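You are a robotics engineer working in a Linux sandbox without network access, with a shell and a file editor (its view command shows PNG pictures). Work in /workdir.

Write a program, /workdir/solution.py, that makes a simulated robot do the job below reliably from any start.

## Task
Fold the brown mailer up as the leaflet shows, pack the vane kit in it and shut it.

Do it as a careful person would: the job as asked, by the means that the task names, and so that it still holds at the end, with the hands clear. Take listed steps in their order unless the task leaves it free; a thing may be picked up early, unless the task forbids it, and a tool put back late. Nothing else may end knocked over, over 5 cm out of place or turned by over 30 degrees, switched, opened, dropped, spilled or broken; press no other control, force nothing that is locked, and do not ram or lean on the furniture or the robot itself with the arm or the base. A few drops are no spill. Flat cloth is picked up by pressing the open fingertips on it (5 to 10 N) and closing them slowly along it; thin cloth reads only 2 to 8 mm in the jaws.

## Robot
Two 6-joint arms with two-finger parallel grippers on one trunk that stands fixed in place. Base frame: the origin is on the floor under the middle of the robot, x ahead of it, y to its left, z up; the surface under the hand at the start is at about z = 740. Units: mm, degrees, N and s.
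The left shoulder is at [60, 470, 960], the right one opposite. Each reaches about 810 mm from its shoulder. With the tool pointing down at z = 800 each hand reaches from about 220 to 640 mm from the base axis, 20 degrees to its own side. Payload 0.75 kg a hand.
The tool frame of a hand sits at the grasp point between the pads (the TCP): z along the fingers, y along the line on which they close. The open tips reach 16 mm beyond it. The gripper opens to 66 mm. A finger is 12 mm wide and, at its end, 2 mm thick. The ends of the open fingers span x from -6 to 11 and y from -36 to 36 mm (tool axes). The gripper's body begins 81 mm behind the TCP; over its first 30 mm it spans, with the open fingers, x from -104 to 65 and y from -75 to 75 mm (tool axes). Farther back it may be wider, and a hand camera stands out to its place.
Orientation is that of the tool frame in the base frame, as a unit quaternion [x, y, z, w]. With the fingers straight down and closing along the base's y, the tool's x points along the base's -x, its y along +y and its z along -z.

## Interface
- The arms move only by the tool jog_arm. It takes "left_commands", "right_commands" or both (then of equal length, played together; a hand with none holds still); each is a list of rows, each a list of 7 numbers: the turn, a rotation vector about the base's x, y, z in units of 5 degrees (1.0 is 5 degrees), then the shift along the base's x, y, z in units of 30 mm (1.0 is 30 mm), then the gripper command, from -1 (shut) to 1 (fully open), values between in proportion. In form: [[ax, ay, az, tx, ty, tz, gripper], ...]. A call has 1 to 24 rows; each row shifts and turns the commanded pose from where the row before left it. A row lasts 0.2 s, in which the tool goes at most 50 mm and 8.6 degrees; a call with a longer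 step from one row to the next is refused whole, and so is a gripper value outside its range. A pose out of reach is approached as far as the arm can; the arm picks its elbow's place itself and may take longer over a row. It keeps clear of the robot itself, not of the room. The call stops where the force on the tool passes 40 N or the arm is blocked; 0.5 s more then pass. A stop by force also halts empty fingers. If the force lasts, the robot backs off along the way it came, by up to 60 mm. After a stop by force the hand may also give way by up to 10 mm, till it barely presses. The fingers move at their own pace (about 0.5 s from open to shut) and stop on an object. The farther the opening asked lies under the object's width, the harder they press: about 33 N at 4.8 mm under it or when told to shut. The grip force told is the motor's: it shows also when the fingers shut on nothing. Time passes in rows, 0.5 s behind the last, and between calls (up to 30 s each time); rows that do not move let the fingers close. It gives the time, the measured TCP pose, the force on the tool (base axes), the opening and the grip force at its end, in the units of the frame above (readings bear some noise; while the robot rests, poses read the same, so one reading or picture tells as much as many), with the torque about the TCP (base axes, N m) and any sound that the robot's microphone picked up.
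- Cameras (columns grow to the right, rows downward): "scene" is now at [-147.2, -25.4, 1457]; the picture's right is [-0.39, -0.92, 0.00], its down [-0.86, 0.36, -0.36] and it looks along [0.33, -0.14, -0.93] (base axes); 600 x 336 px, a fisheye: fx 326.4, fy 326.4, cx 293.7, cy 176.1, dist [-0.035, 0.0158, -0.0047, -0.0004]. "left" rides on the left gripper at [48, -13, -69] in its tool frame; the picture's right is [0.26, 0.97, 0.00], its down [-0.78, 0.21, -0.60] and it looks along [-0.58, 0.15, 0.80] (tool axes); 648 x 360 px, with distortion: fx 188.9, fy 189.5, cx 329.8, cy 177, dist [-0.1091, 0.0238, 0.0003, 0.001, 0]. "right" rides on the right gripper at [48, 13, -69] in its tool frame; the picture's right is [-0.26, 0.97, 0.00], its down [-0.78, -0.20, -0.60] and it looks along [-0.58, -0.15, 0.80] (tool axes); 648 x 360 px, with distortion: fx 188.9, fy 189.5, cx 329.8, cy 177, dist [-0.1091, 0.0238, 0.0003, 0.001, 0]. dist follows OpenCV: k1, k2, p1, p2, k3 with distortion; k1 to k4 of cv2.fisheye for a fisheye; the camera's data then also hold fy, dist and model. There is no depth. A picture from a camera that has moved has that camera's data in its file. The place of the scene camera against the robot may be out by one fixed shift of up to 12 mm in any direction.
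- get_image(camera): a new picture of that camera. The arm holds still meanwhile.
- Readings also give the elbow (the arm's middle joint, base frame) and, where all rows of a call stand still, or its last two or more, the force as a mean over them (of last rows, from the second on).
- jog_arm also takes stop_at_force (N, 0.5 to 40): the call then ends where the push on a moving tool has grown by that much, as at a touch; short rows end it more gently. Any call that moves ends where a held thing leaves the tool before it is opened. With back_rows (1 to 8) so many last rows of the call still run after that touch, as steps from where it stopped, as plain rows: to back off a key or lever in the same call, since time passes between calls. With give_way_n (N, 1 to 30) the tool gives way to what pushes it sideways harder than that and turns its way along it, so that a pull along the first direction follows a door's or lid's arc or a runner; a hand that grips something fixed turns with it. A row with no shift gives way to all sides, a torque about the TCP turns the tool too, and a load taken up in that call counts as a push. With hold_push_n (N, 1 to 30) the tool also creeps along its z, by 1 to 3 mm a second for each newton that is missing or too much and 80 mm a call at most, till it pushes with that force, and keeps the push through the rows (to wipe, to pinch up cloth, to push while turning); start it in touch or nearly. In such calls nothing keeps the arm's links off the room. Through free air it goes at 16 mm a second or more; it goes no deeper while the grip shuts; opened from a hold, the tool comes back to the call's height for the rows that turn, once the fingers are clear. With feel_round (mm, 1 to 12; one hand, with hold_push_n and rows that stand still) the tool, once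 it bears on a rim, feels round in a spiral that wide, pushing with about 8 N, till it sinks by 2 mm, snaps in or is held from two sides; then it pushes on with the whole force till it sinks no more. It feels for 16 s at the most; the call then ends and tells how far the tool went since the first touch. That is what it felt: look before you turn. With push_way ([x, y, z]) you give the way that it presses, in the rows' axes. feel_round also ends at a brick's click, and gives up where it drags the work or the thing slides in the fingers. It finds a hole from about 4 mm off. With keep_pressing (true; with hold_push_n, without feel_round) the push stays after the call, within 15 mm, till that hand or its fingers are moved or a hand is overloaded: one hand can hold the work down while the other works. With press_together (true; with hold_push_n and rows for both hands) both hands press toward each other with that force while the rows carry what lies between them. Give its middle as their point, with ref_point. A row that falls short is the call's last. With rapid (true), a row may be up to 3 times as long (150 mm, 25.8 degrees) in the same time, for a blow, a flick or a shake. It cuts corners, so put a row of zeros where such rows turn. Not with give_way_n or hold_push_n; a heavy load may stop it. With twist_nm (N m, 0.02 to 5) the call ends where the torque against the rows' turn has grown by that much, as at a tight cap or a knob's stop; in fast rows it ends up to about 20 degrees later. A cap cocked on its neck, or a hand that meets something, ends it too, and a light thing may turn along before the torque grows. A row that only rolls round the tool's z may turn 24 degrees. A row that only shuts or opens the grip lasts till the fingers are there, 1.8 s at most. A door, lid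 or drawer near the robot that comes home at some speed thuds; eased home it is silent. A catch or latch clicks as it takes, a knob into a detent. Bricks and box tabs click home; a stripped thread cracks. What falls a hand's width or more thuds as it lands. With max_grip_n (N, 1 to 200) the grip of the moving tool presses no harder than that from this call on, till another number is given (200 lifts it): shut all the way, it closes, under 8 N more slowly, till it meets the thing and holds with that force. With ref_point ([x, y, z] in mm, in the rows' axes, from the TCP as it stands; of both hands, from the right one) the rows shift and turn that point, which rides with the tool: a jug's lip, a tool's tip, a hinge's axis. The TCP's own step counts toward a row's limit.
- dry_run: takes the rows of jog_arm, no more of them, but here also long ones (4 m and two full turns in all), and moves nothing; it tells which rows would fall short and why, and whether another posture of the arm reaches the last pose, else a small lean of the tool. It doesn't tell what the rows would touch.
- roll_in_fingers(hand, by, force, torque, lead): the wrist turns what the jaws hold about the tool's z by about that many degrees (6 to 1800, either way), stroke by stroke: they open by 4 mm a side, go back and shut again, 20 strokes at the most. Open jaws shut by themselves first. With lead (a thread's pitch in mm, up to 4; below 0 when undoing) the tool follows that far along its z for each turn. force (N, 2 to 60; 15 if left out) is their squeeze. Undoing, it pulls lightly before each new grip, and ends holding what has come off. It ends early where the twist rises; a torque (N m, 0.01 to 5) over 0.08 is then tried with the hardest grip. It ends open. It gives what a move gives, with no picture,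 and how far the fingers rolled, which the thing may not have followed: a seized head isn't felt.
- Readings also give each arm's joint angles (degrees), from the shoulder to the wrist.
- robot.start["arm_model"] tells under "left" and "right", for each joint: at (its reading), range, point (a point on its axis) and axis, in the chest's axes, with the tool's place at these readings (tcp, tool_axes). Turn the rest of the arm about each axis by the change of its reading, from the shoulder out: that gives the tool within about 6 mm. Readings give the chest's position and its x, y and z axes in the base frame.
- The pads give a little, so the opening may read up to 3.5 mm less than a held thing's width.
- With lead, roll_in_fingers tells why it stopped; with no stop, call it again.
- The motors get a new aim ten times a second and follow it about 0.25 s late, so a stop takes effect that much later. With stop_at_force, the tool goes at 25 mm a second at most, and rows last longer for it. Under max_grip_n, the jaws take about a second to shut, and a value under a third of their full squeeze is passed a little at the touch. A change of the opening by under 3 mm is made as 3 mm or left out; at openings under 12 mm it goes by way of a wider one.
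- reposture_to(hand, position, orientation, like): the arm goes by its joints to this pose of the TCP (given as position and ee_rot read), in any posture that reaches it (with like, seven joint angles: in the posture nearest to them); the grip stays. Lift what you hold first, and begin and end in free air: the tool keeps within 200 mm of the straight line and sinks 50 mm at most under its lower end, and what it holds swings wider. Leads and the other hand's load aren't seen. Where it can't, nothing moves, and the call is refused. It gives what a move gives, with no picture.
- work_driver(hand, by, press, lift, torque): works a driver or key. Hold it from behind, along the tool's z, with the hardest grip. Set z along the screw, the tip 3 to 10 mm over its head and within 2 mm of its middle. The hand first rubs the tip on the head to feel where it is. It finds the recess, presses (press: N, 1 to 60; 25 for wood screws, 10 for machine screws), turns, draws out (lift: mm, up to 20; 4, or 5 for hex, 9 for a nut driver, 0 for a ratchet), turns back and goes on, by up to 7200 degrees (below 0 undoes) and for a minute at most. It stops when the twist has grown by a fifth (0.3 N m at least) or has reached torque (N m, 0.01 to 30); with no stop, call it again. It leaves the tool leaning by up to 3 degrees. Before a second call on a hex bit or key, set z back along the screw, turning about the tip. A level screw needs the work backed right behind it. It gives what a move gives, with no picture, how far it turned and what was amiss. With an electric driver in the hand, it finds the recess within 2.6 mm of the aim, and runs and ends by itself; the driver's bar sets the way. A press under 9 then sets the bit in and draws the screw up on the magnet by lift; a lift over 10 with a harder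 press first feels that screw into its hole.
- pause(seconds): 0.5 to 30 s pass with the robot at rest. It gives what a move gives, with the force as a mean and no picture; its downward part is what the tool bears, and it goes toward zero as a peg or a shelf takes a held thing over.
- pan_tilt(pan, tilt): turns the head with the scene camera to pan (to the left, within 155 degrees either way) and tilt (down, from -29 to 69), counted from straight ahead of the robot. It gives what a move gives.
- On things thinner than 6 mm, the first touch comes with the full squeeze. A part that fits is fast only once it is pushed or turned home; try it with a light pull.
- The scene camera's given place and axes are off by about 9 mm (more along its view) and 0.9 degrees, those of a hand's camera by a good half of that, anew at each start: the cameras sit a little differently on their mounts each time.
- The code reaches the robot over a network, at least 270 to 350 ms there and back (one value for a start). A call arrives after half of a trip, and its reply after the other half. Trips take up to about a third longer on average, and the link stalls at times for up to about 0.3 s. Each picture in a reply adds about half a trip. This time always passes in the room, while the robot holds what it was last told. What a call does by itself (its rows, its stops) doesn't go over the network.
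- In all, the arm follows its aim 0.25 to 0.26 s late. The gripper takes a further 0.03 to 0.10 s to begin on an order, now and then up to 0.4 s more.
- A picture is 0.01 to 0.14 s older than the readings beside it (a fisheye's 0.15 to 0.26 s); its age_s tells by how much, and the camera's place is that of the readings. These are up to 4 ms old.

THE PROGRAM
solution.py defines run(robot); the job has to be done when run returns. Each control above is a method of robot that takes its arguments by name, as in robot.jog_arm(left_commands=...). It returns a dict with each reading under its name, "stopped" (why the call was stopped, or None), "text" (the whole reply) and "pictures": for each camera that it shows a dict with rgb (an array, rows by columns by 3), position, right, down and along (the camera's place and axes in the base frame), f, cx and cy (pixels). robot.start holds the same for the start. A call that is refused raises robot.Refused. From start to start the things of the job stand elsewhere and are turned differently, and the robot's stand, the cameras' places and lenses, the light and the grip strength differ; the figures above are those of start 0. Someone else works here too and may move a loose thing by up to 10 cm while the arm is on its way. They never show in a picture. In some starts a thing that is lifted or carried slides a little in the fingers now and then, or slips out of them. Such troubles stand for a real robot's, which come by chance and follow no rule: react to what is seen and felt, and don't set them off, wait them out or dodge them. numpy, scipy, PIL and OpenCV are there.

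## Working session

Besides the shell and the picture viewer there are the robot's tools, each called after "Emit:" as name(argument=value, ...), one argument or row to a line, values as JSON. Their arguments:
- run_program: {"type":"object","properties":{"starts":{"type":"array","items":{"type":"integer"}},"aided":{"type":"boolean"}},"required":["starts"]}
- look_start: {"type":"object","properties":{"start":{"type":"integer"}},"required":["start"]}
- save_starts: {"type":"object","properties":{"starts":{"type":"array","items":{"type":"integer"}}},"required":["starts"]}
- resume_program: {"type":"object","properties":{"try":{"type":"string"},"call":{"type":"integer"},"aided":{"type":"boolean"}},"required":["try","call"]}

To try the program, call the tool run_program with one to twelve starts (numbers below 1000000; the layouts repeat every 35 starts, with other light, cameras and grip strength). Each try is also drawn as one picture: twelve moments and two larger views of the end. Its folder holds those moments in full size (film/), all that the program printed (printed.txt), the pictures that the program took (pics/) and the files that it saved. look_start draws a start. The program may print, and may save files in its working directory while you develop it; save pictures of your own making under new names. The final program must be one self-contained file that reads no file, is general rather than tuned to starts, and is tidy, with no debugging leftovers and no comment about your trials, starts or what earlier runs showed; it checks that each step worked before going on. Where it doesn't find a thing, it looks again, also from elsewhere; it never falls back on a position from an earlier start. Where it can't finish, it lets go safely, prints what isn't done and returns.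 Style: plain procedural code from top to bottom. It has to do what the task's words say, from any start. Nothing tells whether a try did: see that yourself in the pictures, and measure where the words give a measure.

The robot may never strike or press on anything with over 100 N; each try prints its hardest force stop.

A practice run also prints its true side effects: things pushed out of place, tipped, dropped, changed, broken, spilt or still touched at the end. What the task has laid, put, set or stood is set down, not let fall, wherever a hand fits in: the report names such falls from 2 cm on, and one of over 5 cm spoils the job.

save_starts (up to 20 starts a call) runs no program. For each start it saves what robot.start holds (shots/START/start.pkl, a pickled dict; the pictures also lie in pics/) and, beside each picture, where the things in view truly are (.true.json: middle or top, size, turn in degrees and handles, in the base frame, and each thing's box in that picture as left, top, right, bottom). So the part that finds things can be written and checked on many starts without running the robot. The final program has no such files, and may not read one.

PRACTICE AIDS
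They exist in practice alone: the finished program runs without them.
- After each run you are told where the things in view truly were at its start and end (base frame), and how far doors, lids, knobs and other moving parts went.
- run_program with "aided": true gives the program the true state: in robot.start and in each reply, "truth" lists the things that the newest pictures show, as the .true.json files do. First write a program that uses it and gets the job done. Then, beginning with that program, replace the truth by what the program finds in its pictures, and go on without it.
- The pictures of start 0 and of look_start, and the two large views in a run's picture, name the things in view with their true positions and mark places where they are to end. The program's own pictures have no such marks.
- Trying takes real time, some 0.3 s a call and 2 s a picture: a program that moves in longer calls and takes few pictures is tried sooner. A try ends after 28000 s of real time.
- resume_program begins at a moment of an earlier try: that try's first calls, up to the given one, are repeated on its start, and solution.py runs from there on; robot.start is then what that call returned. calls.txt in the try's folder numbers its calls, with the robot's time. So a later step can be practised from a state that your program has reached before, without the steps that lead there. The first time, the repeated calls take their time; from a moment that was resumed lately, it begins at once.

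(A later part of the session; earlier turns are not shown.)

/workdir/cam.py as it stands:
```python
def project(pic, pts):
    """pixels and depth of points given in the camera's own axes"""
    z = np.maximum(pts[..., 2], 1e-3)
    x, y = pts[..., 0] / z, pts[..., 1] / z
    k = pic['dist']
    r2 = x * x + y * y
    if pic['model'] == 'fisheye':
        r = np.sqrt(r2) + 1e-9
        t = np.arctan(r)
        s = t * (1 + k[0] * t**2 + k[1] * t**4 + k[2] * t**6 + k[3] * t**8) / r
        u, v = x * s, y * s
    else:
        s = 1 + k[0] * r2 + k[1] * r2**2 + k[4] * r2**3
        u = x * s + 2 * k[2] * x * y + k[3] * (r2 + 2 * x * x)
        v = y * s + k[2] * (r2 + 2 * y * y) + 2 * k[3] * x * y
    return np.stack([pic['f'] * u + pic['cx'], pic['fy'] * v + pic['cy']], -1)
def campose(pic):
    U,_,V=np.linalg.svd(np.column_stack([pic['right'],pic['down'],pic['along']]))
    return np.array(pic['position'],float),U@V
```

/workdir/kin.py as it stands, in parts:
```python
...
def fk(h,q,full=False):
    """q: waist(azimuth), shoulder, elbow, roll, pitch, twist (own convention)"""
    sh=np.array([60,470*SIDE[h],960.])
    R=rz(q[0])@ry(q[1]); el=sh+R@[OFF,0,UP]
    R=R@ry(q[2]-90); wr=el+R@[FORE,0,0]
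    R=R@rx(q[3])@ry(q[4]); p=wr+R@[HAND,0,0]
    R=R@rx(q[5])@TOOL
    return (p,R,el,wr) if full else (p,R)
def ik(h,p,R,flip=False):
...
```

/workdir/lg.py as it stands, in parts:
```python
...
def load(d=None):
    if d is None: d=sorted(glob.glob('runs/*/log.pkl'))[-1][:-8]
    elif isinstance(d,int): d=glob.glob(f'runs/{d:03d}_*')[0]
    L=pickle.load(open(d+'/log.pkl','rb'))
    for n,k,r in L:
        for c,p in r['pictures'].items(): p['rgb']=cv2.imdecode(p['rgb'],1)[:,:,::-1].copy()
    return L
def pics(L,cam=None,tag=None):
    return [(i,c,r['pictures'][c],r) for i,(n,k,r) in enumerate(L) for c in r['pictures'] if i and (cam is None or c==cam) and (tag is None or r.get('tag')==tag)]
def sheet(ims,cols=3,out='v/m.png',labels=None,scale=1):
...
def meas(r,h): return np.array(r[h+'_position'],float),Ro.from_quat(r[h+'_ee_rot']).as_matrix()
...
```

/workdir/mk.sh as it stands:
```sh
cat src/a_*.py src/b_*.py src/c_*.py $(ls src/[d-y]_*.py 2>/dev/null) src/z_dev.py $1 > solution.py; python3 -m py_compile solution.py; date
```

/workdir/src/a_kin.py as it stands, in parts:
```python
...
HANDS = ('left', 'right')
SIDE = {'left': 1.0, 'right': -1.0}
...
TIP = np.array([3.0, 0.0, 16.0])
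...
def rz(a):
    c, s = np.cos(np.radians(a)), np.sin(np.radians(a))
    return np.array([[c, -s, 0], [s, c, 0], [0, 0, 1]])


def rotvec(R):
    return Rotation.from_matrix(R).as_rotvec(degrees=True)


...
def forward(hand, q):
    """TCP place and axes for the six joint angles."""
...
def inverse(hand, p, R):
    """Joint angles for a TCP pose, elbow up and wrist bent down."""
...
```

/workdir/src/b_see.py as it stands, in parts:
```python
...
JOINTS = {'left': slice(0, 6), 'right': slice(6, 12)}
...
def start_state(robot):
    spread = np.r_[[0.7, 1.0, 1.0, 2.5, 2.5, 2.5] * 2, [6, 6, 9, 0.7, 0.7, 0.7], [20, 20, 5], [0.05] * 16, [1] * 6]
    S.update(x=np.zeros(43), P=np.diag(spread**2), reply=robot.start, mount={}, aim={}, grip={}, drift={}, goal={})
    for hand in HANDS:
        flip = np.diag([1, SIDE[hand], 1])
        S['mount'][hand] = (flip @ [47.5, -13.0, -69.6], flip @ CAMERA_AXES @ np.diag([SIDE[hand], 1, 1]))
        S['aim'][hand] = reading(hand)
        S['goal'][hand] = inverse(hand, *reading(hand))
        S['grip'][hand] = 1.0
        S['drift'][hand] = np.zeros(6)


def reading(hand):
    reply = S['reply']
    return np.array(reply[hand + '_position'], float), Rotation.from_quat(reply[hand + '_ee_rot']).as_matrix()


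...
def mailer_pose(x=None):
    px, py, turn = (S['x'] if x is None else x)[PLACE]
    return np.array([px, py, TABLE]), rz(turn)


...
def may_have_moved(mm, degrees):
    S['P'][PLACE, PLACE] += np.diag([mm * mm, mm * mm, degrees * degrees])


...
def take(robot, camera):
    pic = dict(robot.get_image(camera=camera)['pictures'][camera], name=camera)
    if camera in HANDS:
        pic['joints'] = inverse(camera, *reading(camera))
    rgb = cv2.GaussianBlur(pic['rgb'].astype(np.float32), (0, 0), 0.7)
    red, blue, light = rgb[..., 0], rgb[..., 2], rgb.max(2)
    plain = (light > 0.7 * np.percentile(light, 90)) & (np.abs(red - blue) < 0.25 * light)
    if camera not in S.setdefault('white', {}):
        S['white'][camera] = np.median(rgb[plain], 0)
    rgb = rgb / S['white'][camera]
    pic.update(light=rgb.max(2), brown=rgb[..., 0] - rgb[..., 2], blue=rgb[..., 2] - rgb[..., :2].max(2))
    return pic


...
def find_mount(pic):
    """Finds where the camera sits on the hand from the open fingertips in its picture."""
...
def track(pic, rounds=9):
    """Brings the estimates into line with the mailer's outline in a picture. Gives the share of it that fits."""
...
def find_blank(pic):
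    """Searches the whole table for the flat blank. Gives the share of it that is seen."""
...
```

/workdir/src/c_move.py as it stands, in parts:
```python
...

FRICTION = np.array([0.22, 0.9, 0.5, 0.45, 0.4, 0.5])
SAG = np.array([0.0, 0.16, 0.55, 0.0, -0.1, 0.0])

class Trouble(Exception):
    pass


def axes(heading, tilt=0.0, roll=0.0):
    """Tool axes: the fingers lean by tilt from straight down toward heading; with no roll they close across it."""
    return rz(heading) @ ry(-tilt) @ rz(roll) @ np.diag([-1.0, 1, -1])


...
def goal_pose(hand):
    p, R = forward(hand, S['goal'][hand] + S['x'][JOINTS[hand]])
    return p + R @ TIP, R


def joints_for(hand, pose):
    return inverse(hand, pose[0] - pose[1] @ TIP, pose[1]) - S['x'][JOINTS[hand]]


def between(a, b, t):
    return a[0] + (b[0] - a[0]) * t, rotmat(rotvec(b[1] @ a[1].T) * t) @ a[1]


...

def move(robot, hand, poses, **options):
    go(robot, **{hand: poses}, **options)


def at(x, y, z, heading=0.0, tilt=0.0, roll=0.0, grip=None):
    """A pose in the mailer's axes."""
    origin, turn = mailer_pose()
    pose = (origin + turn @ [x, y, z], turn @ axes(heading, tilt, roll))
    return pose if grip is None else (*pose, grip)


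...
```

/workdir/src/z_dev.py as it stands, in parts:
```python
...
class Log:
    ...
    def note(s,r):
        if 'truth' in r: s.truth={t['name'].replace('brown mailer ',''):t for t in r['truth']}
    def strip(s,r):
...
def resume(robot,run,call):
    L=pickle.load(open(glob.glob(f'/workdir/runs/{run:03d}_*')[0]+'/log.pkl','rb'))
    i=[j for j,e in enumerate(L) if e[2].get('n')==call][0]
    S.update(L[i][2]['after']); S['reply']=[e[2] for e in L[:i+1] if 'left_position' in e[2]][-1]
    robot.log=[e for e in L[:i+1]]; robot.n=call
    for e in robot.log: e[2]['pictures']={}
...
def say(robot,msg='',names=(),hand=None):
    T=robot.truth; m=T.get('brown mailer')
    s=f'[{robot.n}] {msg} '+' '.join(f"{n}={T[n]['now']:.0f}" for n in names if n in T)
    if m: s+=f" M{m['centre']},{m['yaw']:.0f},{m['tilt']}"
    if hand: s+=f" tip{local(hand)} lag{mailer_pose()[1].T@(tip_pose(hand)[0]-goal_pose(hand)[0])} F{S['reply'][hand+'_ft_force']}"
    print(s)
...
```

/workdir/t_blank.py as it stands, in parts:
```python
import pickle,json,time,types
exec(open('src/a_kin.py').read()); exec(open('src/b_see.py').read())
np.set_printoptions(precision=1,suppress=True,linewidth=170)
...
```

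```bash
cd /workdir; python3 - <<'E'
from lg import *
L=load(6)
P=pics(L)[-6:]
sheet([p['rgb'] for i,c,p,r in P],3,labels=[i for i,c,p,r in P])
for i,(n,k,r) in enumerate(L):
    if n=='jog_arm':
        for h in SIDE:
            if h+'_commands' in k:
                S=r['after']; q=ik(h,*meas(r,h)); print(i,h[0],(q-ik(h,*S['aim'][h])),S['lead'][h].round(1),q.round(),r[h+'_torque']) if i<31 else None
E
```

```text
1 l [ 0.07  0.76 -0.73 -0.61  1.03  0.14] [ 1.  -1.   1.   0.5 -1.   1. ] [-32.  -6. 108.  -0.  78.  -2.] [0.1, 0.05, -0.04]
1 r [-0.35  0.85 -0.67  0.69  0.8  -0.47] [-1.  -1.   1.   0.9 -1.  -1. ] [ 32.  -6. 108.   1.  77.   1.] [-0.09, 0.05, -0.01]
4 l [ 0.23 -0.92  1.4  -0.64 -0.69  0.17] [-1.   1.  -1.   0.5  1.  -1. ] [-54.  28.  70.  -0.  82. -18.] [-0.07, -0.05, 0.02]
6 l [-0.21 -1.68  2.72  0.15 -1.51  0.26] [ 1.  1. -1. -1.  1. -1.] [-52.  40.  64.  -3.  86. -50.] [-0.05, -0.05, -0.02]
8 l [-0.51  0.15  0.02  4.8  -0.64 -4.91] [-1. -1.  1. -1. -1.  1.] [-47.   8. 134. -70.  13. -29.] [-0.01, 0.09, -0.03]
10 l [ 0.31  0.77  0.36 -1.22  0.39  0.3 ] [ 0.6 -1.  -1.   1.   1.   1. ] [-32.  -4. 112.  -1.  74.   3.] [-0.1, -0.07, 0.03]
11 r [-0.45 -0.44  0.84  0.97  0.13  0.31] [ 1.   1.  -1.   0.9  1.  -1. ] [ 56.  49.  33.   1.  99. -28.] [0.08, -0.01, -0.08]
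13 r [-0.28 -3.86  7.63  0.8  -3.66 -0.01] [ 1.  1. -1. -1.  1.  1.] [ 58.  65.  20.  -7. 104.  13.] [0.13, -0.04, 0.02]
15 r [ 0.18  1.33  0.81 -0.2  -0.4   0.02] [-1. -1.  1.  1. -1. -1.] [35. 36. 89. 39. 55. 17.] [-0.06, 0.08, 0.06]
17 r [-0.82  0.74 -0.56  1.34  0.42 -1.24] [-1. -1.  1. -1.  1. -1.] [ 33.  -4. 113.  -2.  70.  -0.] [0.13, -0.09, -0.02]
18 l [ 0.48 -1.61  1.01 -1.24  1.05  0.88] [-1.  1.  1.  1. -1.  1.] [-56.  50.  68.  -1.  64.  16.] [0.12, 0.08, 0.0]
19 l [ 0.46 -1.31  1.   -1.21  0.65  0.85] [-1.  1.  1.  1. -1.  1.] [-56.  50.  68.  -1.  63.  16.] [0.16, 0.06, 0.02]
20 l [ 0.49 -1.72  1.04 -1.28  0.91  0.82] [-1.   1.   0.9  1.  -1.   1. ] [-56.  50.  68.  -1.  63.  16.] [0.25, -0.07, 0.09]
21 l [ 0.44 -2.12  1.14 -1.11  0.85  0.54] [-1.   1.   0.8  1.  -1.   1. ] [-56.  50.  68.  -1.  63.  16.] [0.32, -0.17, 0.11]
22 l [ 0.43 -2.53  1.17 -1.15  1.1   0.54] [-1.   1.   0.5  1.  -1.   1. ] [-56.  50.  68.  -1.  63.  16.] [0.41, -0.26, 0.15]
23 l [ 0.47 -2.83  1.12 -1.1   1.51  0.4 ] [-1.   1.   0.2  1.  -1.   1. ] [-56.  51.  68.  -0.  63.  16.] [0.51, -0.34, 0.22]
24 l [  1.16  -8.7   13.77  -1.08  -6.19 -21.54] [-1.  1. -1.  1.  1.  1.] [-56.  51.  68.  -0.  62.  16.] [0.63, -0.49, 0.32]
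25 l [ -3.21  19.99 -16.79  -0.78  -2.36  -4.65] [ 1.  -1.   1.   1.  -0.8  1. ] [-57.  57.  56.  -0.  69.  36.] [0.14, -0.46, 0.38]
26 l [ 0.47  2.06 -0.57 -1.24  0.92  0.55] [ 1.  -1.   1.   1.  -0.8  1. ] [-53.  39.  72.  -1.  72.  42.] [0.09, 0.03, 0.03]
28 l [ 0.62 -3.47  0.52  3.56  3.77 -3.75] [ 1.  1. -1. -1. -1.  1.] [-42.  38. 100. -50.  32.  93.] [-0.02, 0.12, -0.06]
29 l [ 0.59 -2.2  -0.17  0.85  2.69 -0.84] [ 1.  1. -1. -1. -1.  1.] [-43.  39.  99. -52.  31.  96.] [0.15, -0.22, 0.05]
30 r [-0.66 -0.95  0.06  1.55  0.81 -1.85] [ 1.  1.  1. -1. -1.  1.] [ 67.  38.  91. -12.  48. -19.] [-0.1, 0.07, -0.04]
```

View /workdir/v/m.png

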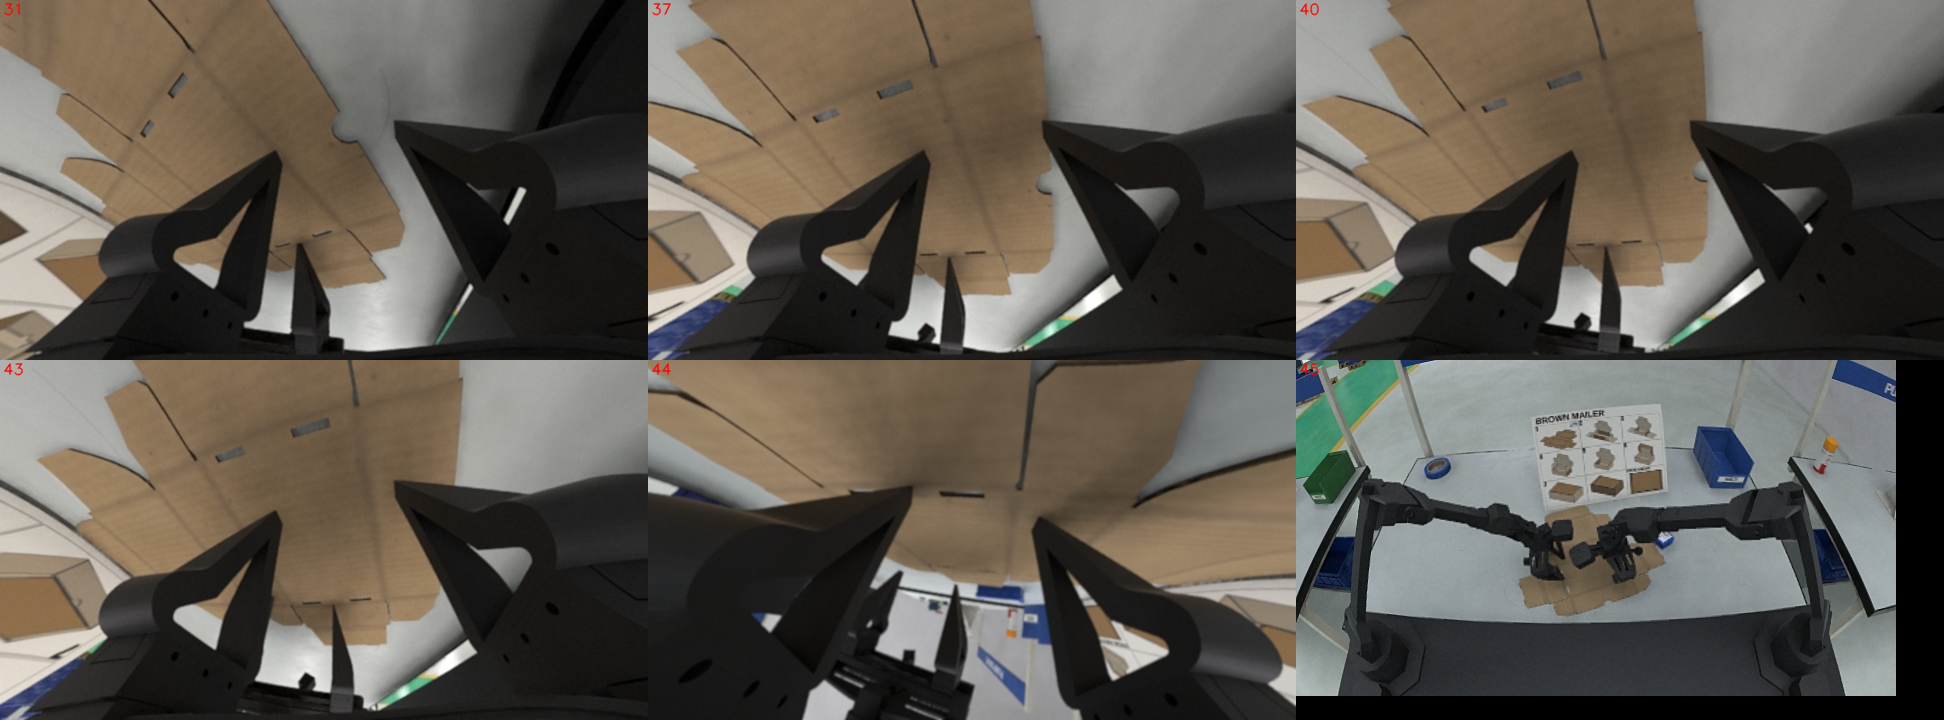

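```bash
cd /workdir; cat > stiff.py <<'E'
from lg import *
import sys
def jac(h,q):
    p,R=fk(h,q); J=np.zeros((6,6))
    for j in range(6):
        p2,R2=fk(h,q+np.eye(6)[j]*0.01); J[:3,j]=(p2-p)/np.radians(0.01)/1000; J[3:,j]=rotvec(R2@R.T)/0.01
    return J
if __name__=='__main__':
  L=load(6); X=[];Y=[];D=[]
  for i,(n,k,r) in enumerate(L):
    if n=='jog_arm':
        if i>30: print(i,[(t['name'][13:],t['now']) for t in r['truth'] if 'front wall' in t['name']],end=' ')
        for h in SIDE:
            S=r['S']; q=ik(h,*meas(r,h)); e=q-ik(h,*S['aim'][h]); tau=jac(h,q).T@np.r_[r[h+'_ft_force'],r[h+'_torque']]
            if i in (24,): continue
            X.append(e);Y.append(tau)
            if h+'_commands' in k and (i<19 or i in (26,28,30,39,41,42)): D.append((h,e,S['lead'][h],tau))
  X=np.array(X);Y=np.array(Y); print()
  for j in range(6):
    m=abs(X[:,j])<3.5; k=np.polyfit(X[m,j],Y[m,j],1); print(j,k,'Nm/deg',np.std(Y[m,j]-np.polyval(k,X[m,j])).round(2), X[m,j].std().round(2))
  for d in D: print(d[0][0],d[1],d[2].round(1),d[3])
E
python3 stiff.py
```

```text
32 [('front wall', 0.2)] 33 [('front wall', 0.2)] 34 [('front wall', 0.2)] 35 [('front wall', 0.7)] 36 [('front wall', 1.3)] 38 [('front wall', 1.3)] 39 [('front wall', 1.3)] 41 [('front wall', 1.3)] 42 [('front wall', 1.3)] 
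0 [-0.01  0.05] Nm/deg 0.45 0.58
1 [ 2.3 -1.1] Nm/deg 1.93 1.27
2 [ 1.07 -0.57] Nm/deg 0.96 0.67
3 [ 0.04 -0.03] Nm/deg 0.24 1.09
4 [ 0.36 -0.07] Nm/deg 0.87 0.91
5 [-0.02 -0.01] Nm/deg 0.08 0.88
l [ 0.07  0.76 -0.73 -0.61  1.03  0.14] [ 1.  -1.   1.   0.5 -1.   1. ] [ 0.05  0.06 -1.09  0.12 -0.67  0.04]
r [-0.35  0.85 -0.67  0.69  0.8  -0.47] [-1.  -1.   1.   0.9 -1.  -1. ] [ 0.22 -0.25 -1.56  0.11 -0.81  0.01]
l [ 0.23 -0.92  1.4  -0.64 -0.69  0.17] [-1.   1.  -1.   0.5  1.  -1. ] [-0.4   0.53  1.51 -0.17  0.95 -0.02]
l [-0.21 -1.68  2.72  0.15 -1.51  0.26] [ 1.  1. -1. -1.  1. -1.] [-0.45  0.83  1.81 -0.11  1.11  0.02]
l [-0.51  0.15  0.02  4.8  -0.64 -4.91] [-1. -1.  1. -1. -1.  1.] [ 0.31  0.36 -1.06 -0.1  -0.32 -0.03]
l [ 0.31  0.77  0.36 -1.22  0.39  0.3 ] [ 0.6 -1.  -1.   1.   1.   1. ] [-0.07  0.78  0.76 -0.11 -0.07 -0.03]
r [-0.45 -0.44  0.84  0.97  0.13  0.31] [ 1.   1.  -1.   0.9  1.  -1. ] [-0.01  1.1   1.8   0.03  1.54  0.08]
r [-0.28 -3.86  7.63  0.8  -3.66 -0.01] [ 1.  1. -1. -1.  1.  1.] [-0.67  0.11  0.84 -0.17  1.26 -0.01]
r [ 0.18  1.33  0.81 -0.2  -0.4   0.02] [-1. -1.  1.  1. -1. -1.] [-0.68  0.55 -1.14  0.04 -0.99  0.  ]
r [-0.82  0.74 -0.56  1.34  0.42 -1.24] [-1. -1.  1. -1.  1. -1.] [-0.03  0.15 -1.01  0.04 -0.88  0.03]
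l [ 0.48 -0.88  1.05 -1.24  0.28  0.88] [-1.  1.  1.  1. -1.  1.] [-0.08  0.19  0.69 -0.03  0.58 -0.  ]
l [ 0.47  2.06 -0.57 -1.24  0.92  0.55] [ 1.  -1.   1.   1.  -0.8  1. ] [-0.11 -0.3  -1.7  -0.04 -1.19 -0.03]
l [ 0.62 -0.6  -0.18 -0.04  2.23  0.33] [ 1.   1.  -0.4 -1.  -1.   1. ] [ 0.2  -0.45  0.05  0.    0.19 -0.01]
r [-0.66 -0.95  0.06  1.55  0.81 -1.85] [ 1.  1.  1. -1. -1.  1.] [-0.15 -1.09 -0.89 -0.07 -0.15  0.02]
r [-0.29  0.98  0.35  1.9   1.1  -2.01] [-1.  -0.4 -1.   1.   1.  -1. ] [ 0.31  1.23  0.98  0.1   0.17 -0.03]
r [-0.25 -0.64  0.42  1.7   1.02 -1.45] [-1.  1. -1.  1.  1. -1.] [-0.21  0.28  1.55  0.04  0.85  0.04]
r [-0.33 -0.68  0.54  1.75  1.03 -1.59] [-1.  1. -1.  1.  1. -1.] [ 0.22  0.27  1.44  0.08  0.82 -0.08]
```

```bash
cd /workdir; python3 - <<'E'
import re
s=open('src/z_dev.py').read()
s=s.replace("S.update(L[i][2]['after']);","S.update(L[i][2]['after']); S.update({k:v for k,v in L[i][2]['S'].items() if k in ('aim','goal','lead','grip','push')});")
s=s.replace("s.truth={t['name'].replace('brown mailer ',''):t","s.truth={t['name'].replace('brown mailer ','').replace('wall top','top').replace(' wall','').replace('lid wing','wing').replace(' flap',''):t")
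open('src/z_dev.py','w').write(s)
E
cat > e3.py <<'E'
def main(robot):
    resume(robot,6,17)
    P=np.array([300,-260,740.]); R=axes(41)
    move(robot,'right',[(P+[0,0,40],R,-1),(P+[0,0,10],R)])
    move(robot,'right',[(P+[0,0,-15],R)],step=5,rest=2)
    robot.tag='k'
    q0=inverse('right',*S['aim']['right'])
    for j,ds in ((0,(1,2,3,0,-1,-2,-3,0)),(2,(1,2,0,-1,-2,0)),(1,(1,2,0,-1,0)),(4,(2,4,0,-2,-4,0)),(3,(3,6,0,-3,-6,0))):
        for d in ds:
            a=forward('right',q0+np.eye(6)[j]*d); b=S['aim']['right']; S['aim']['right']=a
            row=[*(rotvec(a[1]@b[1].T)/5).tolist(),*((a[0]-b[0])/30).tolist(),-1]
            S['reply']=robot.jog_arm(right_commands=[row]+[[0]*6+[-1]]*2)
E
sh mk.sh e3.py
```

```text
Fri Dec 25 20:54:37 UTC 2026
```

Emit:
resume_program(
  try="006_start9",
  call=17,
  aided=true,
)

```text
start 9: the program crashed; ended at 36 s after 2 calls; force stops 1, the hardest at 44 N; side effects: none; picture: runs/007_start9/film.png
truly, at the start (base frame, mm): brown mailer middle [349.0, 27.0, 741.0], turned -67.0 degrees; vane kit middle [481.0, -197.0, 753.0], turned -141.0 degrees; brown mailer inside top [352.0, 29.0, 743.0], turned -67.0 degrees; brown mailer right front ear middle [319.0, -102.0, 741.0], turned to -0.0 degrees (shut 90.0, open 0.0); brown mailer left outer wall middle [304.0, 133.0, 741.0], turned to -0.0 degrees (shut 90.0, open 0.0); brown mailer left wall top middle [292.0, 160.0, 741.0], turned to 0.0 degrees (shut 90.0, open 0.0); brown mailer left back ear middle [378.0, 156.0, 741.0], turned to 0.0 degrees (shut 90.0, open 0.0); brown mailer left inner wall middle [281.0, 187.0, 741.0], turned to 0.0 degrees (shut 90.0, open 0.0); brown mailer right wall top middle [405.0, -106.0, 741.0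], turned to 0.0 degrees (shut 90.0, open 0.0); brown mailer right inner wall middle [416.0, -133.0, 741.0], turned to 0.0 degrees (shut 90.0, open 0.0); brown mailer right outer wall middle [393.0, -79.0, 741.0], turned to -0.0 degrees (shut 90.0, open 0.0); brown mailer left front ear middle [235.0, 96.0, 741.0], turned to -0.0 degrees (shut 90.0, open 0.0); brown mailer back wall middle [422.0, 58.0, 741.0], turned to -0.0 degrees (shut 90.0, open 0.0); brown mailer front wall middle [276.0, -4.0, 741.0], turned to 0.0 degrees (shut 90.0, open 0.0); brown mailer left lid wing middle [456.0, 177.0, 741.0], turned to 0.0 degrees (shut 90.0, open 0.0); brown mailer right back ear middle [462.0, -42.0, 741.0], turned to 0.0 degrees (shut 90.0, open 0.0)
truly, at the end (base frame, mm): brown mailer middle [349.0, 27.0, 741.0], turned -67.0 degrees; vane kit middle [481.0, -197.0, 753.0], turned -141.0 degrees; brown mailer inside top [352.0, 29.0, 743.0], turned -67.0 degrees; brown mailer right front ear middle [319.0, -102.0, 741.0], turned to -0.0 degrees (shut 90.0, open 0.0); brown mailer right inner wall middle [416.0, -133.0, 741.0], turned to 0.0 degrees (shut 90.0, open 0.0); brown mailer right wall top middle [405.0, -106.0, 741.0], turned to 0.0 degrees (shut 90.0, open 0.0); brown mailer right outer wall middle [393.0, -79.0, 741.0], turned to -0.0 degrees (shut 90.0, open 0.0); brown mailer front wall middle [276.0, -4.0, 741.0], turned to 0.0 degrees (shut 90.0, open 0.0); brown mailer left inner wall middle [281.0, 187.0, 741.0], turned to 0.0 degrees (shut 90.0, open 0.0); brown mailer right back ear middle [462.0, -42.0, 741.0], turned to 0.0 degrees (shut 90.0, open 0.0); brown mailer left wall top middle [292.0, 160.0, 741.0], turned to 0.0 degrees (shut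 90.0, open 0.0); brown mailer left back ear middle [378.0, 156.0, 741.0], turned to 0.0 degrees (shut 90.0, open 0.0); brown mailer left outer wall middle [304.0, 133.0, 741.0], turned to -0.0 degrees (shut 90.0, open 0.0); brown mailer left lid wing middle [456.0, 177.0, 741.0], turned to 0.0 degrees (shut 90.0, open 0.0); brown mailer left front ear middle [235.0, 96.0, 741.0], turned to -0.0 degrees (shut 90.0, open 0.0); brown mailer back wall middle [422.0, 58.0, 741.0], turned to -0.0 degrees (shut 90.0, open 0.0)
truly, parts that move: brown mailer right front ear turns from 90 (shut) to 0 (open) degrees: -0 at the start, -0 to -0 on the way, -0 at the end; brown mailer left outer wall turns from 90 (shut) to 0 (open) degrees: -0 at the start, -0 to -0 on the way, -0 at the end; brown mailer left wall top turns from 90 (shut) to 0 (open) degrees: 0 at the start, 0 to 0 on the way, 0 at the end; brown mailer left back ear turns from 90 (shut) to 0 (open) degrees: 0 at the start, 0 to 0 on the way, 0 at the end; brown mailer left inner wall turns from 90 (shut) to 0 (open) degrees: 0 at the start, 0 to 0 on the way, 0 at the end; brown mailer right wall top turns from 90 (shut) to 0 (open) degrees: 0 at the start, 0 to 0 on the way, 0 at the end; brown mailer right inner wall turns from 90 (shut) to 0 (open) degrees: 0 at the start, 0 to 0 on the way, 0 at the end; brown mailer right outer wall turns from 90 (shut) to 0 (open) degrees: -0 at the start, -0 to -0 on the way, -0 at the end
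Traceback (most recent call last):
  File "solution.py", line 542, in run
    try: main(robot)
         ~~~~^^^^^^^
  File "solution.py", line 548, in main
    move(robot,'right',[(P+[0,0,-15],R)],step=5,rest=2)
    ~~~~^^^^^^^^^^^^^^^^^^^^^^^^^^^^^^^^^^^^^^^^^^^^^^^
  File "solution.py", line 492, in move
    go(robot, **{hand: poses}, **options)
    ~~^^^^^^^^^^^^^^^^^^^^^^^^^^^^^^^^^^^
  File "solution.py", line 488, in go
    raise Trouble('a move was stopped: ' + str(S['reply']['stopped']))
<run_path>.Trouble: a move was stopped: stopped in row 7 (right hand): the force on the tool passed its limit at 44 N (the readings are from after the stop); the commanded pose is now the measured one
```

```bash
cd /workdir; ls runs; python3 - <<'E'
from stiff import *
L=load(); h='right'
for i,(n,k,r) in enumerate(L):
    if r.get('tag')=='k' or i==19:
        S=r['S']; q=ik(h,*meas(r,h)); e=q-ik(h,*S['aim'][h]); F=np.array(r[h+'_mean force']); tau=jac(h,q).T@np.r_[F,r[h+'_torque']]
        p,R=meas(r,h)
        print(i,e.round(1),tau.round(1),(rz(-41)@F).round(1),(rz(-41)@(p+R@[3,0,16]-[300,-260,740])).round(1))
E
```

```text
002_start1
004_start25
005_start10
006_start9
007_start9
19 [-0.8 -3.8  1.1  2.1  2.8 -2.3] [-0.4 -8.   2.3  0.   3.3  0.1] [-16.9  -1.2  35.7] [ 1.5  2.3 -0.8]
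```

```bash
cd /workdir; sed -i 's/P+\[0,0,-15\]/P+[0,0,-6]/; s/(1,(1,2,0,-1,0))/(1,(.5,1,0,-.5,0))/; s/(2,(1,2,0,-1,-2,0))/(2,(1,1.5,0,-1,-1.5,0))/' e3.py; sh mk.sh e3.py
```

```text
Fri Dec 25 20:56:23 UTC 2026
```

Emit:
resume_program(
  try="006_start9",
  call=17,
  aided=false,
)

```text
start 9: the program ran to its end; ended at 82 s after 33 calls; force stops 1, the hardest at 54 N; side effects: none; picture: runs/008_start9/film.png
truly, at the start (base frame, mm): brown mailer middle [349.0, 27.0, 741.0], turned -67.0 degrees; vane kit middle [481.0, -197.0, 753.0], turned -141.0 degrees; brown mailer inside top [352.0, 29.0, 743.0], turned -67.0 degrees; brown mailer right front ear middle [319.0, -102.0, 741.0], turned to -0.0 degrees (shut 90.0, open 0.0); brown mailer left outer wall middle [304.0, 133.0, 741.0], turned to -0.0 degrees (shut 90.0, open 0.0); brown mailer left wall top middle [292.0, 160.0, 741.0], turned to 0.0 degrees (shut 90.0, open 0.0); brown mailer left back ear middle [378.0, 156.0, 741.0], turned to 0.0 degrees (shut 90.0, open 0.0); brown mailer left inner wall middle [281.0, 187.0, 741.0], turned to 0.0 degrees (shut 90.0, open 0.0); brown mailer right wall top middle [405.0, -106.0, 741.0], turned to 0.0 degrees (shut 90.0, open 0.0); brown mailer right inner wall middle [416.0, -133.0, 741.0], turned to 0.0 degrees (shut 90.0, open 0.0); brown mailer right outer wall middle [393.0, -79.0, 741.0], turned to -0.0 degrees (shut 90.0, open 0.0); brown mailer left front ear middle [235.0, 96.0, 741.0], turned to -0.0 degrees (shut 90.0, open 0.0); brown mailer back wall middle [422.0, 58.0, 741.0], turned to -0.0 degrees (shut 90.0, open 0.0); brown mailer front wall middle [276.0, -4.0, 741.0], turned to 0.0 degrees (shut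 90.0, open 0.0); brown mailer left lid wing middle [456.0, 177.0, 741.0], turned to 0.0 degrees (shut 90.0, open 0.0); brown mailer right back ear middle [462.0, -42.0, 741.0], turned to 0.0 degrees (shut 90.0, open 0.0)
truly, at the end (base frame, mm): brown mailer middle [349.0, 27.0, 741.0], turned -67.0 degrees; vane kit middle [481.0, -197.0, 753.0], turned -141.0 degrees; brown mailer inside top [352.0, 29.0, 743.0], turned -67.0 degrees; brown mailer right front ear middle [319.0, -102.0, 741.0], turned to -0.0 degrees (shut 90.0, open 0.0); brown mailer right inner wall middle [416.0, -133.0, 741.0], turned to 0.0 degrees (shut 90.0, open 0.0); brown mailer right wall top middle [405.0, -106.0, 741.0], turned to 0.0 degrees (shut 90.0, open 0.0); brown mailer right outer wall middle [393.0, -79.0, 741.0], turned to -0.0 degrees (shut 90.0, open 0.0); brown mailer left inner wall middle [281.0, 187.0, 741.0], turned to 0.0 degrees (shut 90.0, open 0.0); brown mailer front wall middle [276.0, -4.0, 741.0], turned to 0.0 degrees (shut 90.0, open 0.0); brown mailer left wall top middle [292.0, 160.0, 741.0], turned to 0.0 degrees (shut 90.0, open 0.0); brown mailer left back ear middle [378.0, 156.0, 741.0], turned to 0.0 degrees (shut 90.0, open 0.0); brown mailer right back ear middle [462.0, -42.0, 741.0], turned to 0.0 degrees (shut 90.0, open 0.0); brown mailer left outer wall middle [304.0, 133.0, 741.0], turned to -0.0 degrees (shut 90.0, open 0.0); brown mailer left lid wing middle [456.0, 177.0, 741.0], turned to 0.0 degrees (shut 90.0, open 0.0); brown mailer left front ear middle [235.0, 96.0, 741.0], turned to -0.0 degrees (shut 90.0, open 0.0); brown mailer back wall middle [422.0, 58.0, 741.0], turned to -0.0 degrees (shut 90.0, open 0.0)
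truly, parts that move: brown mailer right front ear turns from 90 (shut) to 0 (open) degrees: -0 at the start, -0 to -0 on the way, -0 at the end; brown mailer left outer wall turns from 90 (shut) to 0 (open) degrees: -0 at the start, -0 to -0 on the way, -0 at the end; brown mailer left wall top turns from 90 (shut) to 0 (open) degrees: 0 at the start, 0 to 0 on the way, 0 at the end; brown mailer left back ear turns from 90 (shut) to 0 (open) degrees: 0 at the start, 0 to 0 on the way, 0 at the end; brown mailer left inner wall turns from 90 (shut) to 0 (open) degrees: 0 at the start, 0 to 0 on the way, 0 at the end; brown mailer right wall top turns from 90 (shut) to 0 (open) degrees: 0 at the start, 0 to 0 on the way, 0 at the end; brown mailer right inner wall turns from 90 (shut) to 0 (open) degrees: 0 at the start, 0 to 0 on the way, 0 at the end; brown mailer right outer wall turns from 90 (shut) to 0 (open) degrees: -0 at the start, -0 to -0 on the way, -0 at the end
```

```bash
cd /workdir; ls runs; python3 - <<'E'
from stiff import *
L=load(); h='right'
for i,(n,k,r) in enumerate(L):
    if r.get('tag')=='k' or i==19:
        S=r['S']; q=ik(h,*meas(r,h)); e=q-ik(h,*S['aim'][h]); F=np.array(r[h+'_mean force']); tau=jac(h,q).T@np.r_[F,r[h+'_torque']]
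        p,R=meas(r,h)
        print(i,e.round(1),tau.round(1),(rz(-41)@F).round(1),(rz(-41)@(p+R@[3,0,16]-[300,-260,740])).round(1))
E
```

```text
002_start1
004_start25
005_start10
006_start9
007_start9
008_start9
19 [-0.5 -2.2  0.8  1.6  1.2 -1.8] [-0.3 -3.4  0.8 -0.   1.4  0. ] [-6.5 -1.  15.2] [ 0.7  3.  -1. ]
20 [-1.4 -2.2  0.7  1.2  1.4 -1.6] [-2.2 -5.9  0.  -0.6  1.7  0.1] [-7.2 -6.5 23.8] [ 0.8  3.1 -0.9]
21 [-2.3 -2.2  0.7  1.1  1.2 -2. ] [-4.4 -5.6  1.  -1.3  2.   0.1] [ -9.7 -13.4  23.4] [ 1.   3.3 -0.9]
22 [-3.  -2.2  0.7  0.3  1.2 -2. ] [-6.2 -6.6  0.1 -2.   2.1  0. ] [ -8.1 -19.3  26.8] [ 1.1  3.5 -0.8]
23 [-0.6 -2.3  0.8  1.9  1.2 -2.7] [-0.4 -4.3  0.5 -0.2  1.4 -0.1] [-6.7 -1.6 17.8] [ 0.8  3.  -0.8]
24 [ 0.3 -2.3  0.8  2.1  1.1 -2.6] [ 1.7 -4.9  0.1  0.4  1.5 -0.1] [-6.3  5.  20.4] [ 0.8  2.9 -0.9]
25 [ 1.2 -2.3  0.9  2.2  0.9 -1.5] [ 3.7 -3.9  0.5  1.2  1.4  0. ] [-6.5 11.5 17. ] [ 0.8  2.5 -0.9]
26 [ 1.6 -2.3  0.9  2.9  0.9 -1.6] [ 4.9 -5.  -0.1  1.7  1.4  0.1] [-5.8 15.5 20.1] [ 1.   0.3 -1. ]
27 [-1.3 -2.2  0.8  2.4  0.9 -2.4] [-0.5 -5.4  0.1 -0.1  1.6  0.1] [-7.2 -1.3 22.2] [ 1.5  0.1 -1. ]
28 [-1.2 -2.3 -0.1  2.1  0.8 -2.6] [-0.7 -6.5 -3.6 -0.1 -0.1  0.1] [ 2.  -1.8 19.9] [ 1.4  0.4 -0.9]
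29 [-1.1 -2.4 -0.3  1.9  0.4 -2.4] [-0.7 -7.3 -5.9 -0.2 -1.3  0.1] [ 7.  -1.8 18.8] [ 1.4  0.5 -0.8]
30 [-1.  -2.5  1.2  1.9  0.4 -2.6] [-0.9 -4.1  0.7 -0.2  1.5  0.1] [-7.2 -2.8 17.8] [ 1.4  0.6 -0.5]
31 [-1.  -2.2  1.5  1.7  1.5 -2.3] [-1.  -2.6  4.6 -0.3  3.2 -0. ] [-16.1  -3.3  18.5] [ 1.5  0.3 -0.6]
32 [-1.  -2.   1.7  1.6  1.5 -2.3] [-1.1 -2.7  5.2 -0.3  3.6  0. ] [-17.6  -3.3  20. ] [ 3.8  0.5 -0.8]
33 [-0.9 -2.   0.2  1.6  1.2 -2.2] [-1.5 -5.9 -1.7 -0.6  0.8 -0.1] [-2.4 -4.7 20.9] [ 4.5  1.1 -0.9]
34 [-0.9 -2.5  0.3  1.5  1.  -2. ] [-1.3 -6.9 -2.5 -0.5  0.7 -0. ] [-1.6 -4.  23.6] [ 4.5  1.  -0.9]
35 [-0.8 -3.1  0.4  1.4  0.8 -1.9] [-1.2 -8.  -2.9 -0.4  0.7 -0. ] [-1.9 -3.6 27.1] [ 4.4  1.1 -0.9]
36 [-0.8 -2.1  0.4  1.4  0.8 -2. ] [-0.8 -6.5 -2.2 -0.3  0.7 -0. ] [-1.8 -2.6 22.4] [ 4.4  1.1 -0.9]
37 [-0.8 -1.6  0.4  1.4  0.9 -2. ] [-1.2 -4.9 -2.1 -0.5  0.3 -0. ] [-0.2 -3.8 16.3] [ 4.4  1.1 -0.8]
38 [-0.8 -2.2  0.6  1.3  0.5 -1.8] [-0.9 -5.5 -2.6 -0.4  0.2 -0. ] [ 0.3 -2.9 17.7] [ 4.5  1.2 -0.8]
39 [-0.7 -2.1  0.5  1.4 -0.6 -1.9] [-0.4 -3.9 -4.  -0.1 -1.4  0. ] [ 5.5 -1.2  7.8] [ 1.7  1.5 -0.8]
40 [-0.7 -2.1  0.4  1.8 -0.3 -2.3] [-0.1 -3.7 -3.9 -0.  -1.3  0. ] [ 5.6 -0.1  7.4] [-5.7  1.6 -0.6]
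41 [-0.7 -2.4  1.1  1.4  2.5 -1.9] [-0.1 -6.9  2.6 -0.1  3.6 -0.1] [-15.4  -0.7  33.1] [-5.7  1.3 -0.8]Traceback (most recent call last):
  File "<stdin>", line 5, in <module>
KeyError: 'right_mean force'
```

```bash
cd /workdir; python3 - <<'E'
s=open('src/c_move.py').read()
a=s.index('FRICTION =');b=s.index('class Trouble')
s=s[:a]+'''STIFFNESS = np.array([2.3, 3.0, 4.5, 1.0, 1.8, 0.7])


'''+s[b:]
a=s.index('def go(');b=s.index('def move(')
s=s[:a]+'''def bend_for(hand, q, force):
    """How far each joint has to be sent past its place for the fingertips to push with this force."""
    def tip(joints):
        p, R = forward(hand, joints)
        return p + R @ TIP

    if not np.any(force):
        return np.zeros(6)
    levers = np.array([tip(q + 0.01 * e) - tip(q) for e in np.eye(6)]) / np.radians(0.01) / 1000
    return levers @ force / STIFFNESS


def go(robot, left=None, right=None, step=25.0, rest=0, **options):
    """Takes one hand or both through their poses, in step with each other, by at most step mm a row."""
    paths = {h: [Pose(*goal_pose(h), S['grip'][h], S['push'][h])] + list(p) for h, p in zip(HANDS, (left, right)) if p}
    length = max(len(p) for p in paths.values())
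    commands = {h: [] for h in paths}
    for i in range(1, length):
        legs = {h: (p[min(i, len(p)) - 1], p[min(i, len(p) - 1)]) for h, p in paths.items()}
        count = max(max(np.linalg.norm(b.place - a.place) / step, np.linalg.norm(b.push - a.push) / 5,
                        np.linalg.norm(rotvec(b.axes @ a.axes.T)) / min(7.5, 0.7 * step)) for a, b in legs.values())
        count = max(1, int(np.ceil(count - 0.05)))
        shares = np.arange(1, count + 1) / count
        if i == length - 1 and step > 12:
            shares = np.r_[shares[:-1], 1 - 0.3 / count, 1]
        grips = dict(S['grip'])
        for t in shares:
            moves = {}
            for h, (a, b) in legs.items():
                q = joints_for(h, between(a, b, t))
                S['lead'][h] = np.clip(S['lead'][h] + (q - S['goal'][h]) / 0.12, -1, 1)
                S['goal'][h], S['push'][h] = q, a.push + (b.push - a.push) * t
                if b.grip is not None:
                    S['grip'][h] = grips[h] + (b.grip - grips[h]) * t
                aim = forward(h, q + S['friction'][h] * S['lead'][h] - S['sag'][h] + bend_for(h, q, S['push'][h]))
                moves[h] = np.r_[rotvec(aim[1] @ S['aim'][h][1].T) / 5, (aim[0] - S['aim'][h][0]) / 30]
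                S['aim'][h] = aim
            parts = max(int(max(np.linalg.norm(m[:3]) / 1.7, np.linalg.norm(m[3:]) / 1.65)) + 1 for m in moves.values())
            for h in paths:
                commands[h] += [[*(moves[h] / parts).tolist(), float(S['grip'][h])]] * parts
    for h in paths:
        commands[h] += [[0.0] * 6 + [float(S['grip'][h])]] * rest
    total = len(next(iter(commands.values())))
    size = int(np.ceil(total / np.ceil(total / 24)))
    for i in range(0, total, size):
        S['reply'] = robot.jog_arm(**{h + '_commands': c[i:i + size] for h, c in commands.items()}, **options)
        if S['reply']['stopped']:
            for h in paths:
                rest_where_it_is(h)
            raise Trouble('a move was stopped: ' + str(S['reply']['stopped']))
    for h in paths:
        if step > 12 and not np.any(S['push'][h]):
            learn_friction(h)


def rest_where_it_is(hand):
    S['aim'][hand] = reading(hand)
    S['goal'][hand] = inverse(hand, *reading(hand))
    S['lead'][hand], S['push'][hand] = np.zeros(6), np.zeros(3)


def learn_friction(hand):
    """After a move through free air, what each joint falls short by tells its friction and sag."""
    miss = inverse(hand, *reading(hand)) - S['goal'][hand]
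    lead = S['lead'][hand]
    miss = np.where((np.abs(lead) > 0.9) & (np.abs(miss) < 2), miss, 0)
    S['friction'][hand] = np.clip(S['friction'][hand] - 0.25 * miss * lead, 0.05, 2.5)
    S['sag'][hand] = S['sag'][hand] + 0.15 * miss


'''+s[b:]
a=s.index('def at(')
s=s[:a]+'''def at(x, y, z, heading=0.0, tilt=0.0, roll=0.0, grip=None, push=(0, 0, 0), finger=0):
    """A pose in the mailer's axes: of the middle between the fingertips or, with finger, of a point that far along y."""
    origin, turn = mailer_pose()
    R = turn @ axes(heading, tilt, roll)
    return Pose(origin + turn @ [x, y, z] - finger * R[:, 1], R, grip, turn @ push)


def shifted(pose, by):
    return pose._replace(place=pose.place + by)

'''
s=s.replace('''class Trouble''','''Pose = namedtuple('Pose', 'place axes grip push', defaults=(None, np.zeros(3)))


class Trouble''')
open('src/c_move.py','w').write(s)
s=open('src/a_kin.py').read(); s='from collections import namedtuple\n\n'+s; open('src/a_kin.py','w').write(s)
s=open('src/b_see.py').read()
s=s.replace("mount={}, aim={}, grip={}, drift={}, goal={})","white={}, mount={}, aim={}, goal={}, lead={},\n             push={}, grip={}, friction={}, sag={})")
s=s.replace("""        S['aim'][hand] = reading(hand)
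        S['goal'][hand] = inverse(hand, *reading(hand))
        S['grip'][hand] = 1.0
        S['drift'][hand] = np.zeros(6)
""","""        S['grip'][hand] = 1.0
        S['friction'][hand] = np.array([0.35, 0.9, 0.55, 0.9, 0.6, 0.8])
        S['sag'][hand] = np.array([0.0, 0.1, 0.3, 0.0, 0.0, 0.0])
        rest_where_it_is(hand)
""").replace("S.setdefault('white', {})","S['white']")
open('src/b_see.py','w').write(s)
E
cat > e4.py <<'E'
def calib(robot):
    start_state(robot)
    go(robot,left=[Pose(np.array([330,300,980.]),axes(-30))],right=[Pose(np.array([330,-300,980.]),axes(30))],step=40)
    S['reply']=robot.pan_tilt(pan=0,tilt=50)
    pic=take(robot,'scene'); find_blank(pic),track(pic)
    for h in HANDS:
        s=SIDE[h]
        for i,(x,y,z,a,t,r) in enumerate([(-60*s,0,190,90-60*s,0,0),(-60*s,-20,110,90-60*s,0,40*s),(-150*s,0,90,90-90*s,35,90*s)]):
            move(robot,h,[at(x,y,z,a,t,r)],step=35); pic=take(robot,h)
            if i==0: find_mount(pic)
            track(pic); say(robot,'',(),h)
        move(robot,h,[Pose(np.array([330,300*s,950.]),axes(-30*s))],step=40)
        print(S['friction'][h],S['sag'][h],S['x'][JOINTS[h]])
def main(robot):
    calib(robot)
    move(robot,'left',[at(-30,0,60,0,30,grip=-1),at(-30,0,10,0,30)]); say(robot,'above',hand='left')
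    move(robot,'left',[at(-30,0,2,0,30),at(-30,0,2,0,30,push=(0,0,-20))],step=4); say(robot,'hold',hand='left')
    def trial(x,y,head,tilt,N,F,names):
        d=rz(head)@[1,0,0]
        def f(a,z,push=0,down=0):
            R=axes(head,tilt,90); sg=-np.sign(R[:,1]@d)
            return at(x+a*d[0],y+a*d[1],z,head,tilt,90,push=d*push+[0,0,-down],finger=33*sg)
        move(robot,'right',[f(-8,50),f(-8,10)]); may_have_moved(3,1); track(take(robot,'right')); take(robot,'scene'); say(robot,f'--- tilt {tilt} F {F}',names,'right')
        move(robot,'right',[f(-8,0),f(-8,0,0,2),f(0,0,0,2),f(0,0,F,1)],step=3); say(robot,'push',names,'right')
        for a,z in [(0,3),(.5,7),(1.5,12),(4,19)]:
            move(robot,'right',[f(a,z,F)],step=1.5); say(robot,z,names,'right')
        take(robot,'right')
        move(robot,'right',[f(-10,25),f(-20,60)]); say(robot,'off',names)
    trial(45,-105.4,90,8,1,8,['front'])
    trial(198.6,0,180,45,1,6,['right inner','right top','right outer'])
    trial(132.4,-73,180,25,1,5,['right front ear','front'])
E
sh mk.sh e4.py
```

```text
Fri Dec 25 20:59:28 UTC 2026
```

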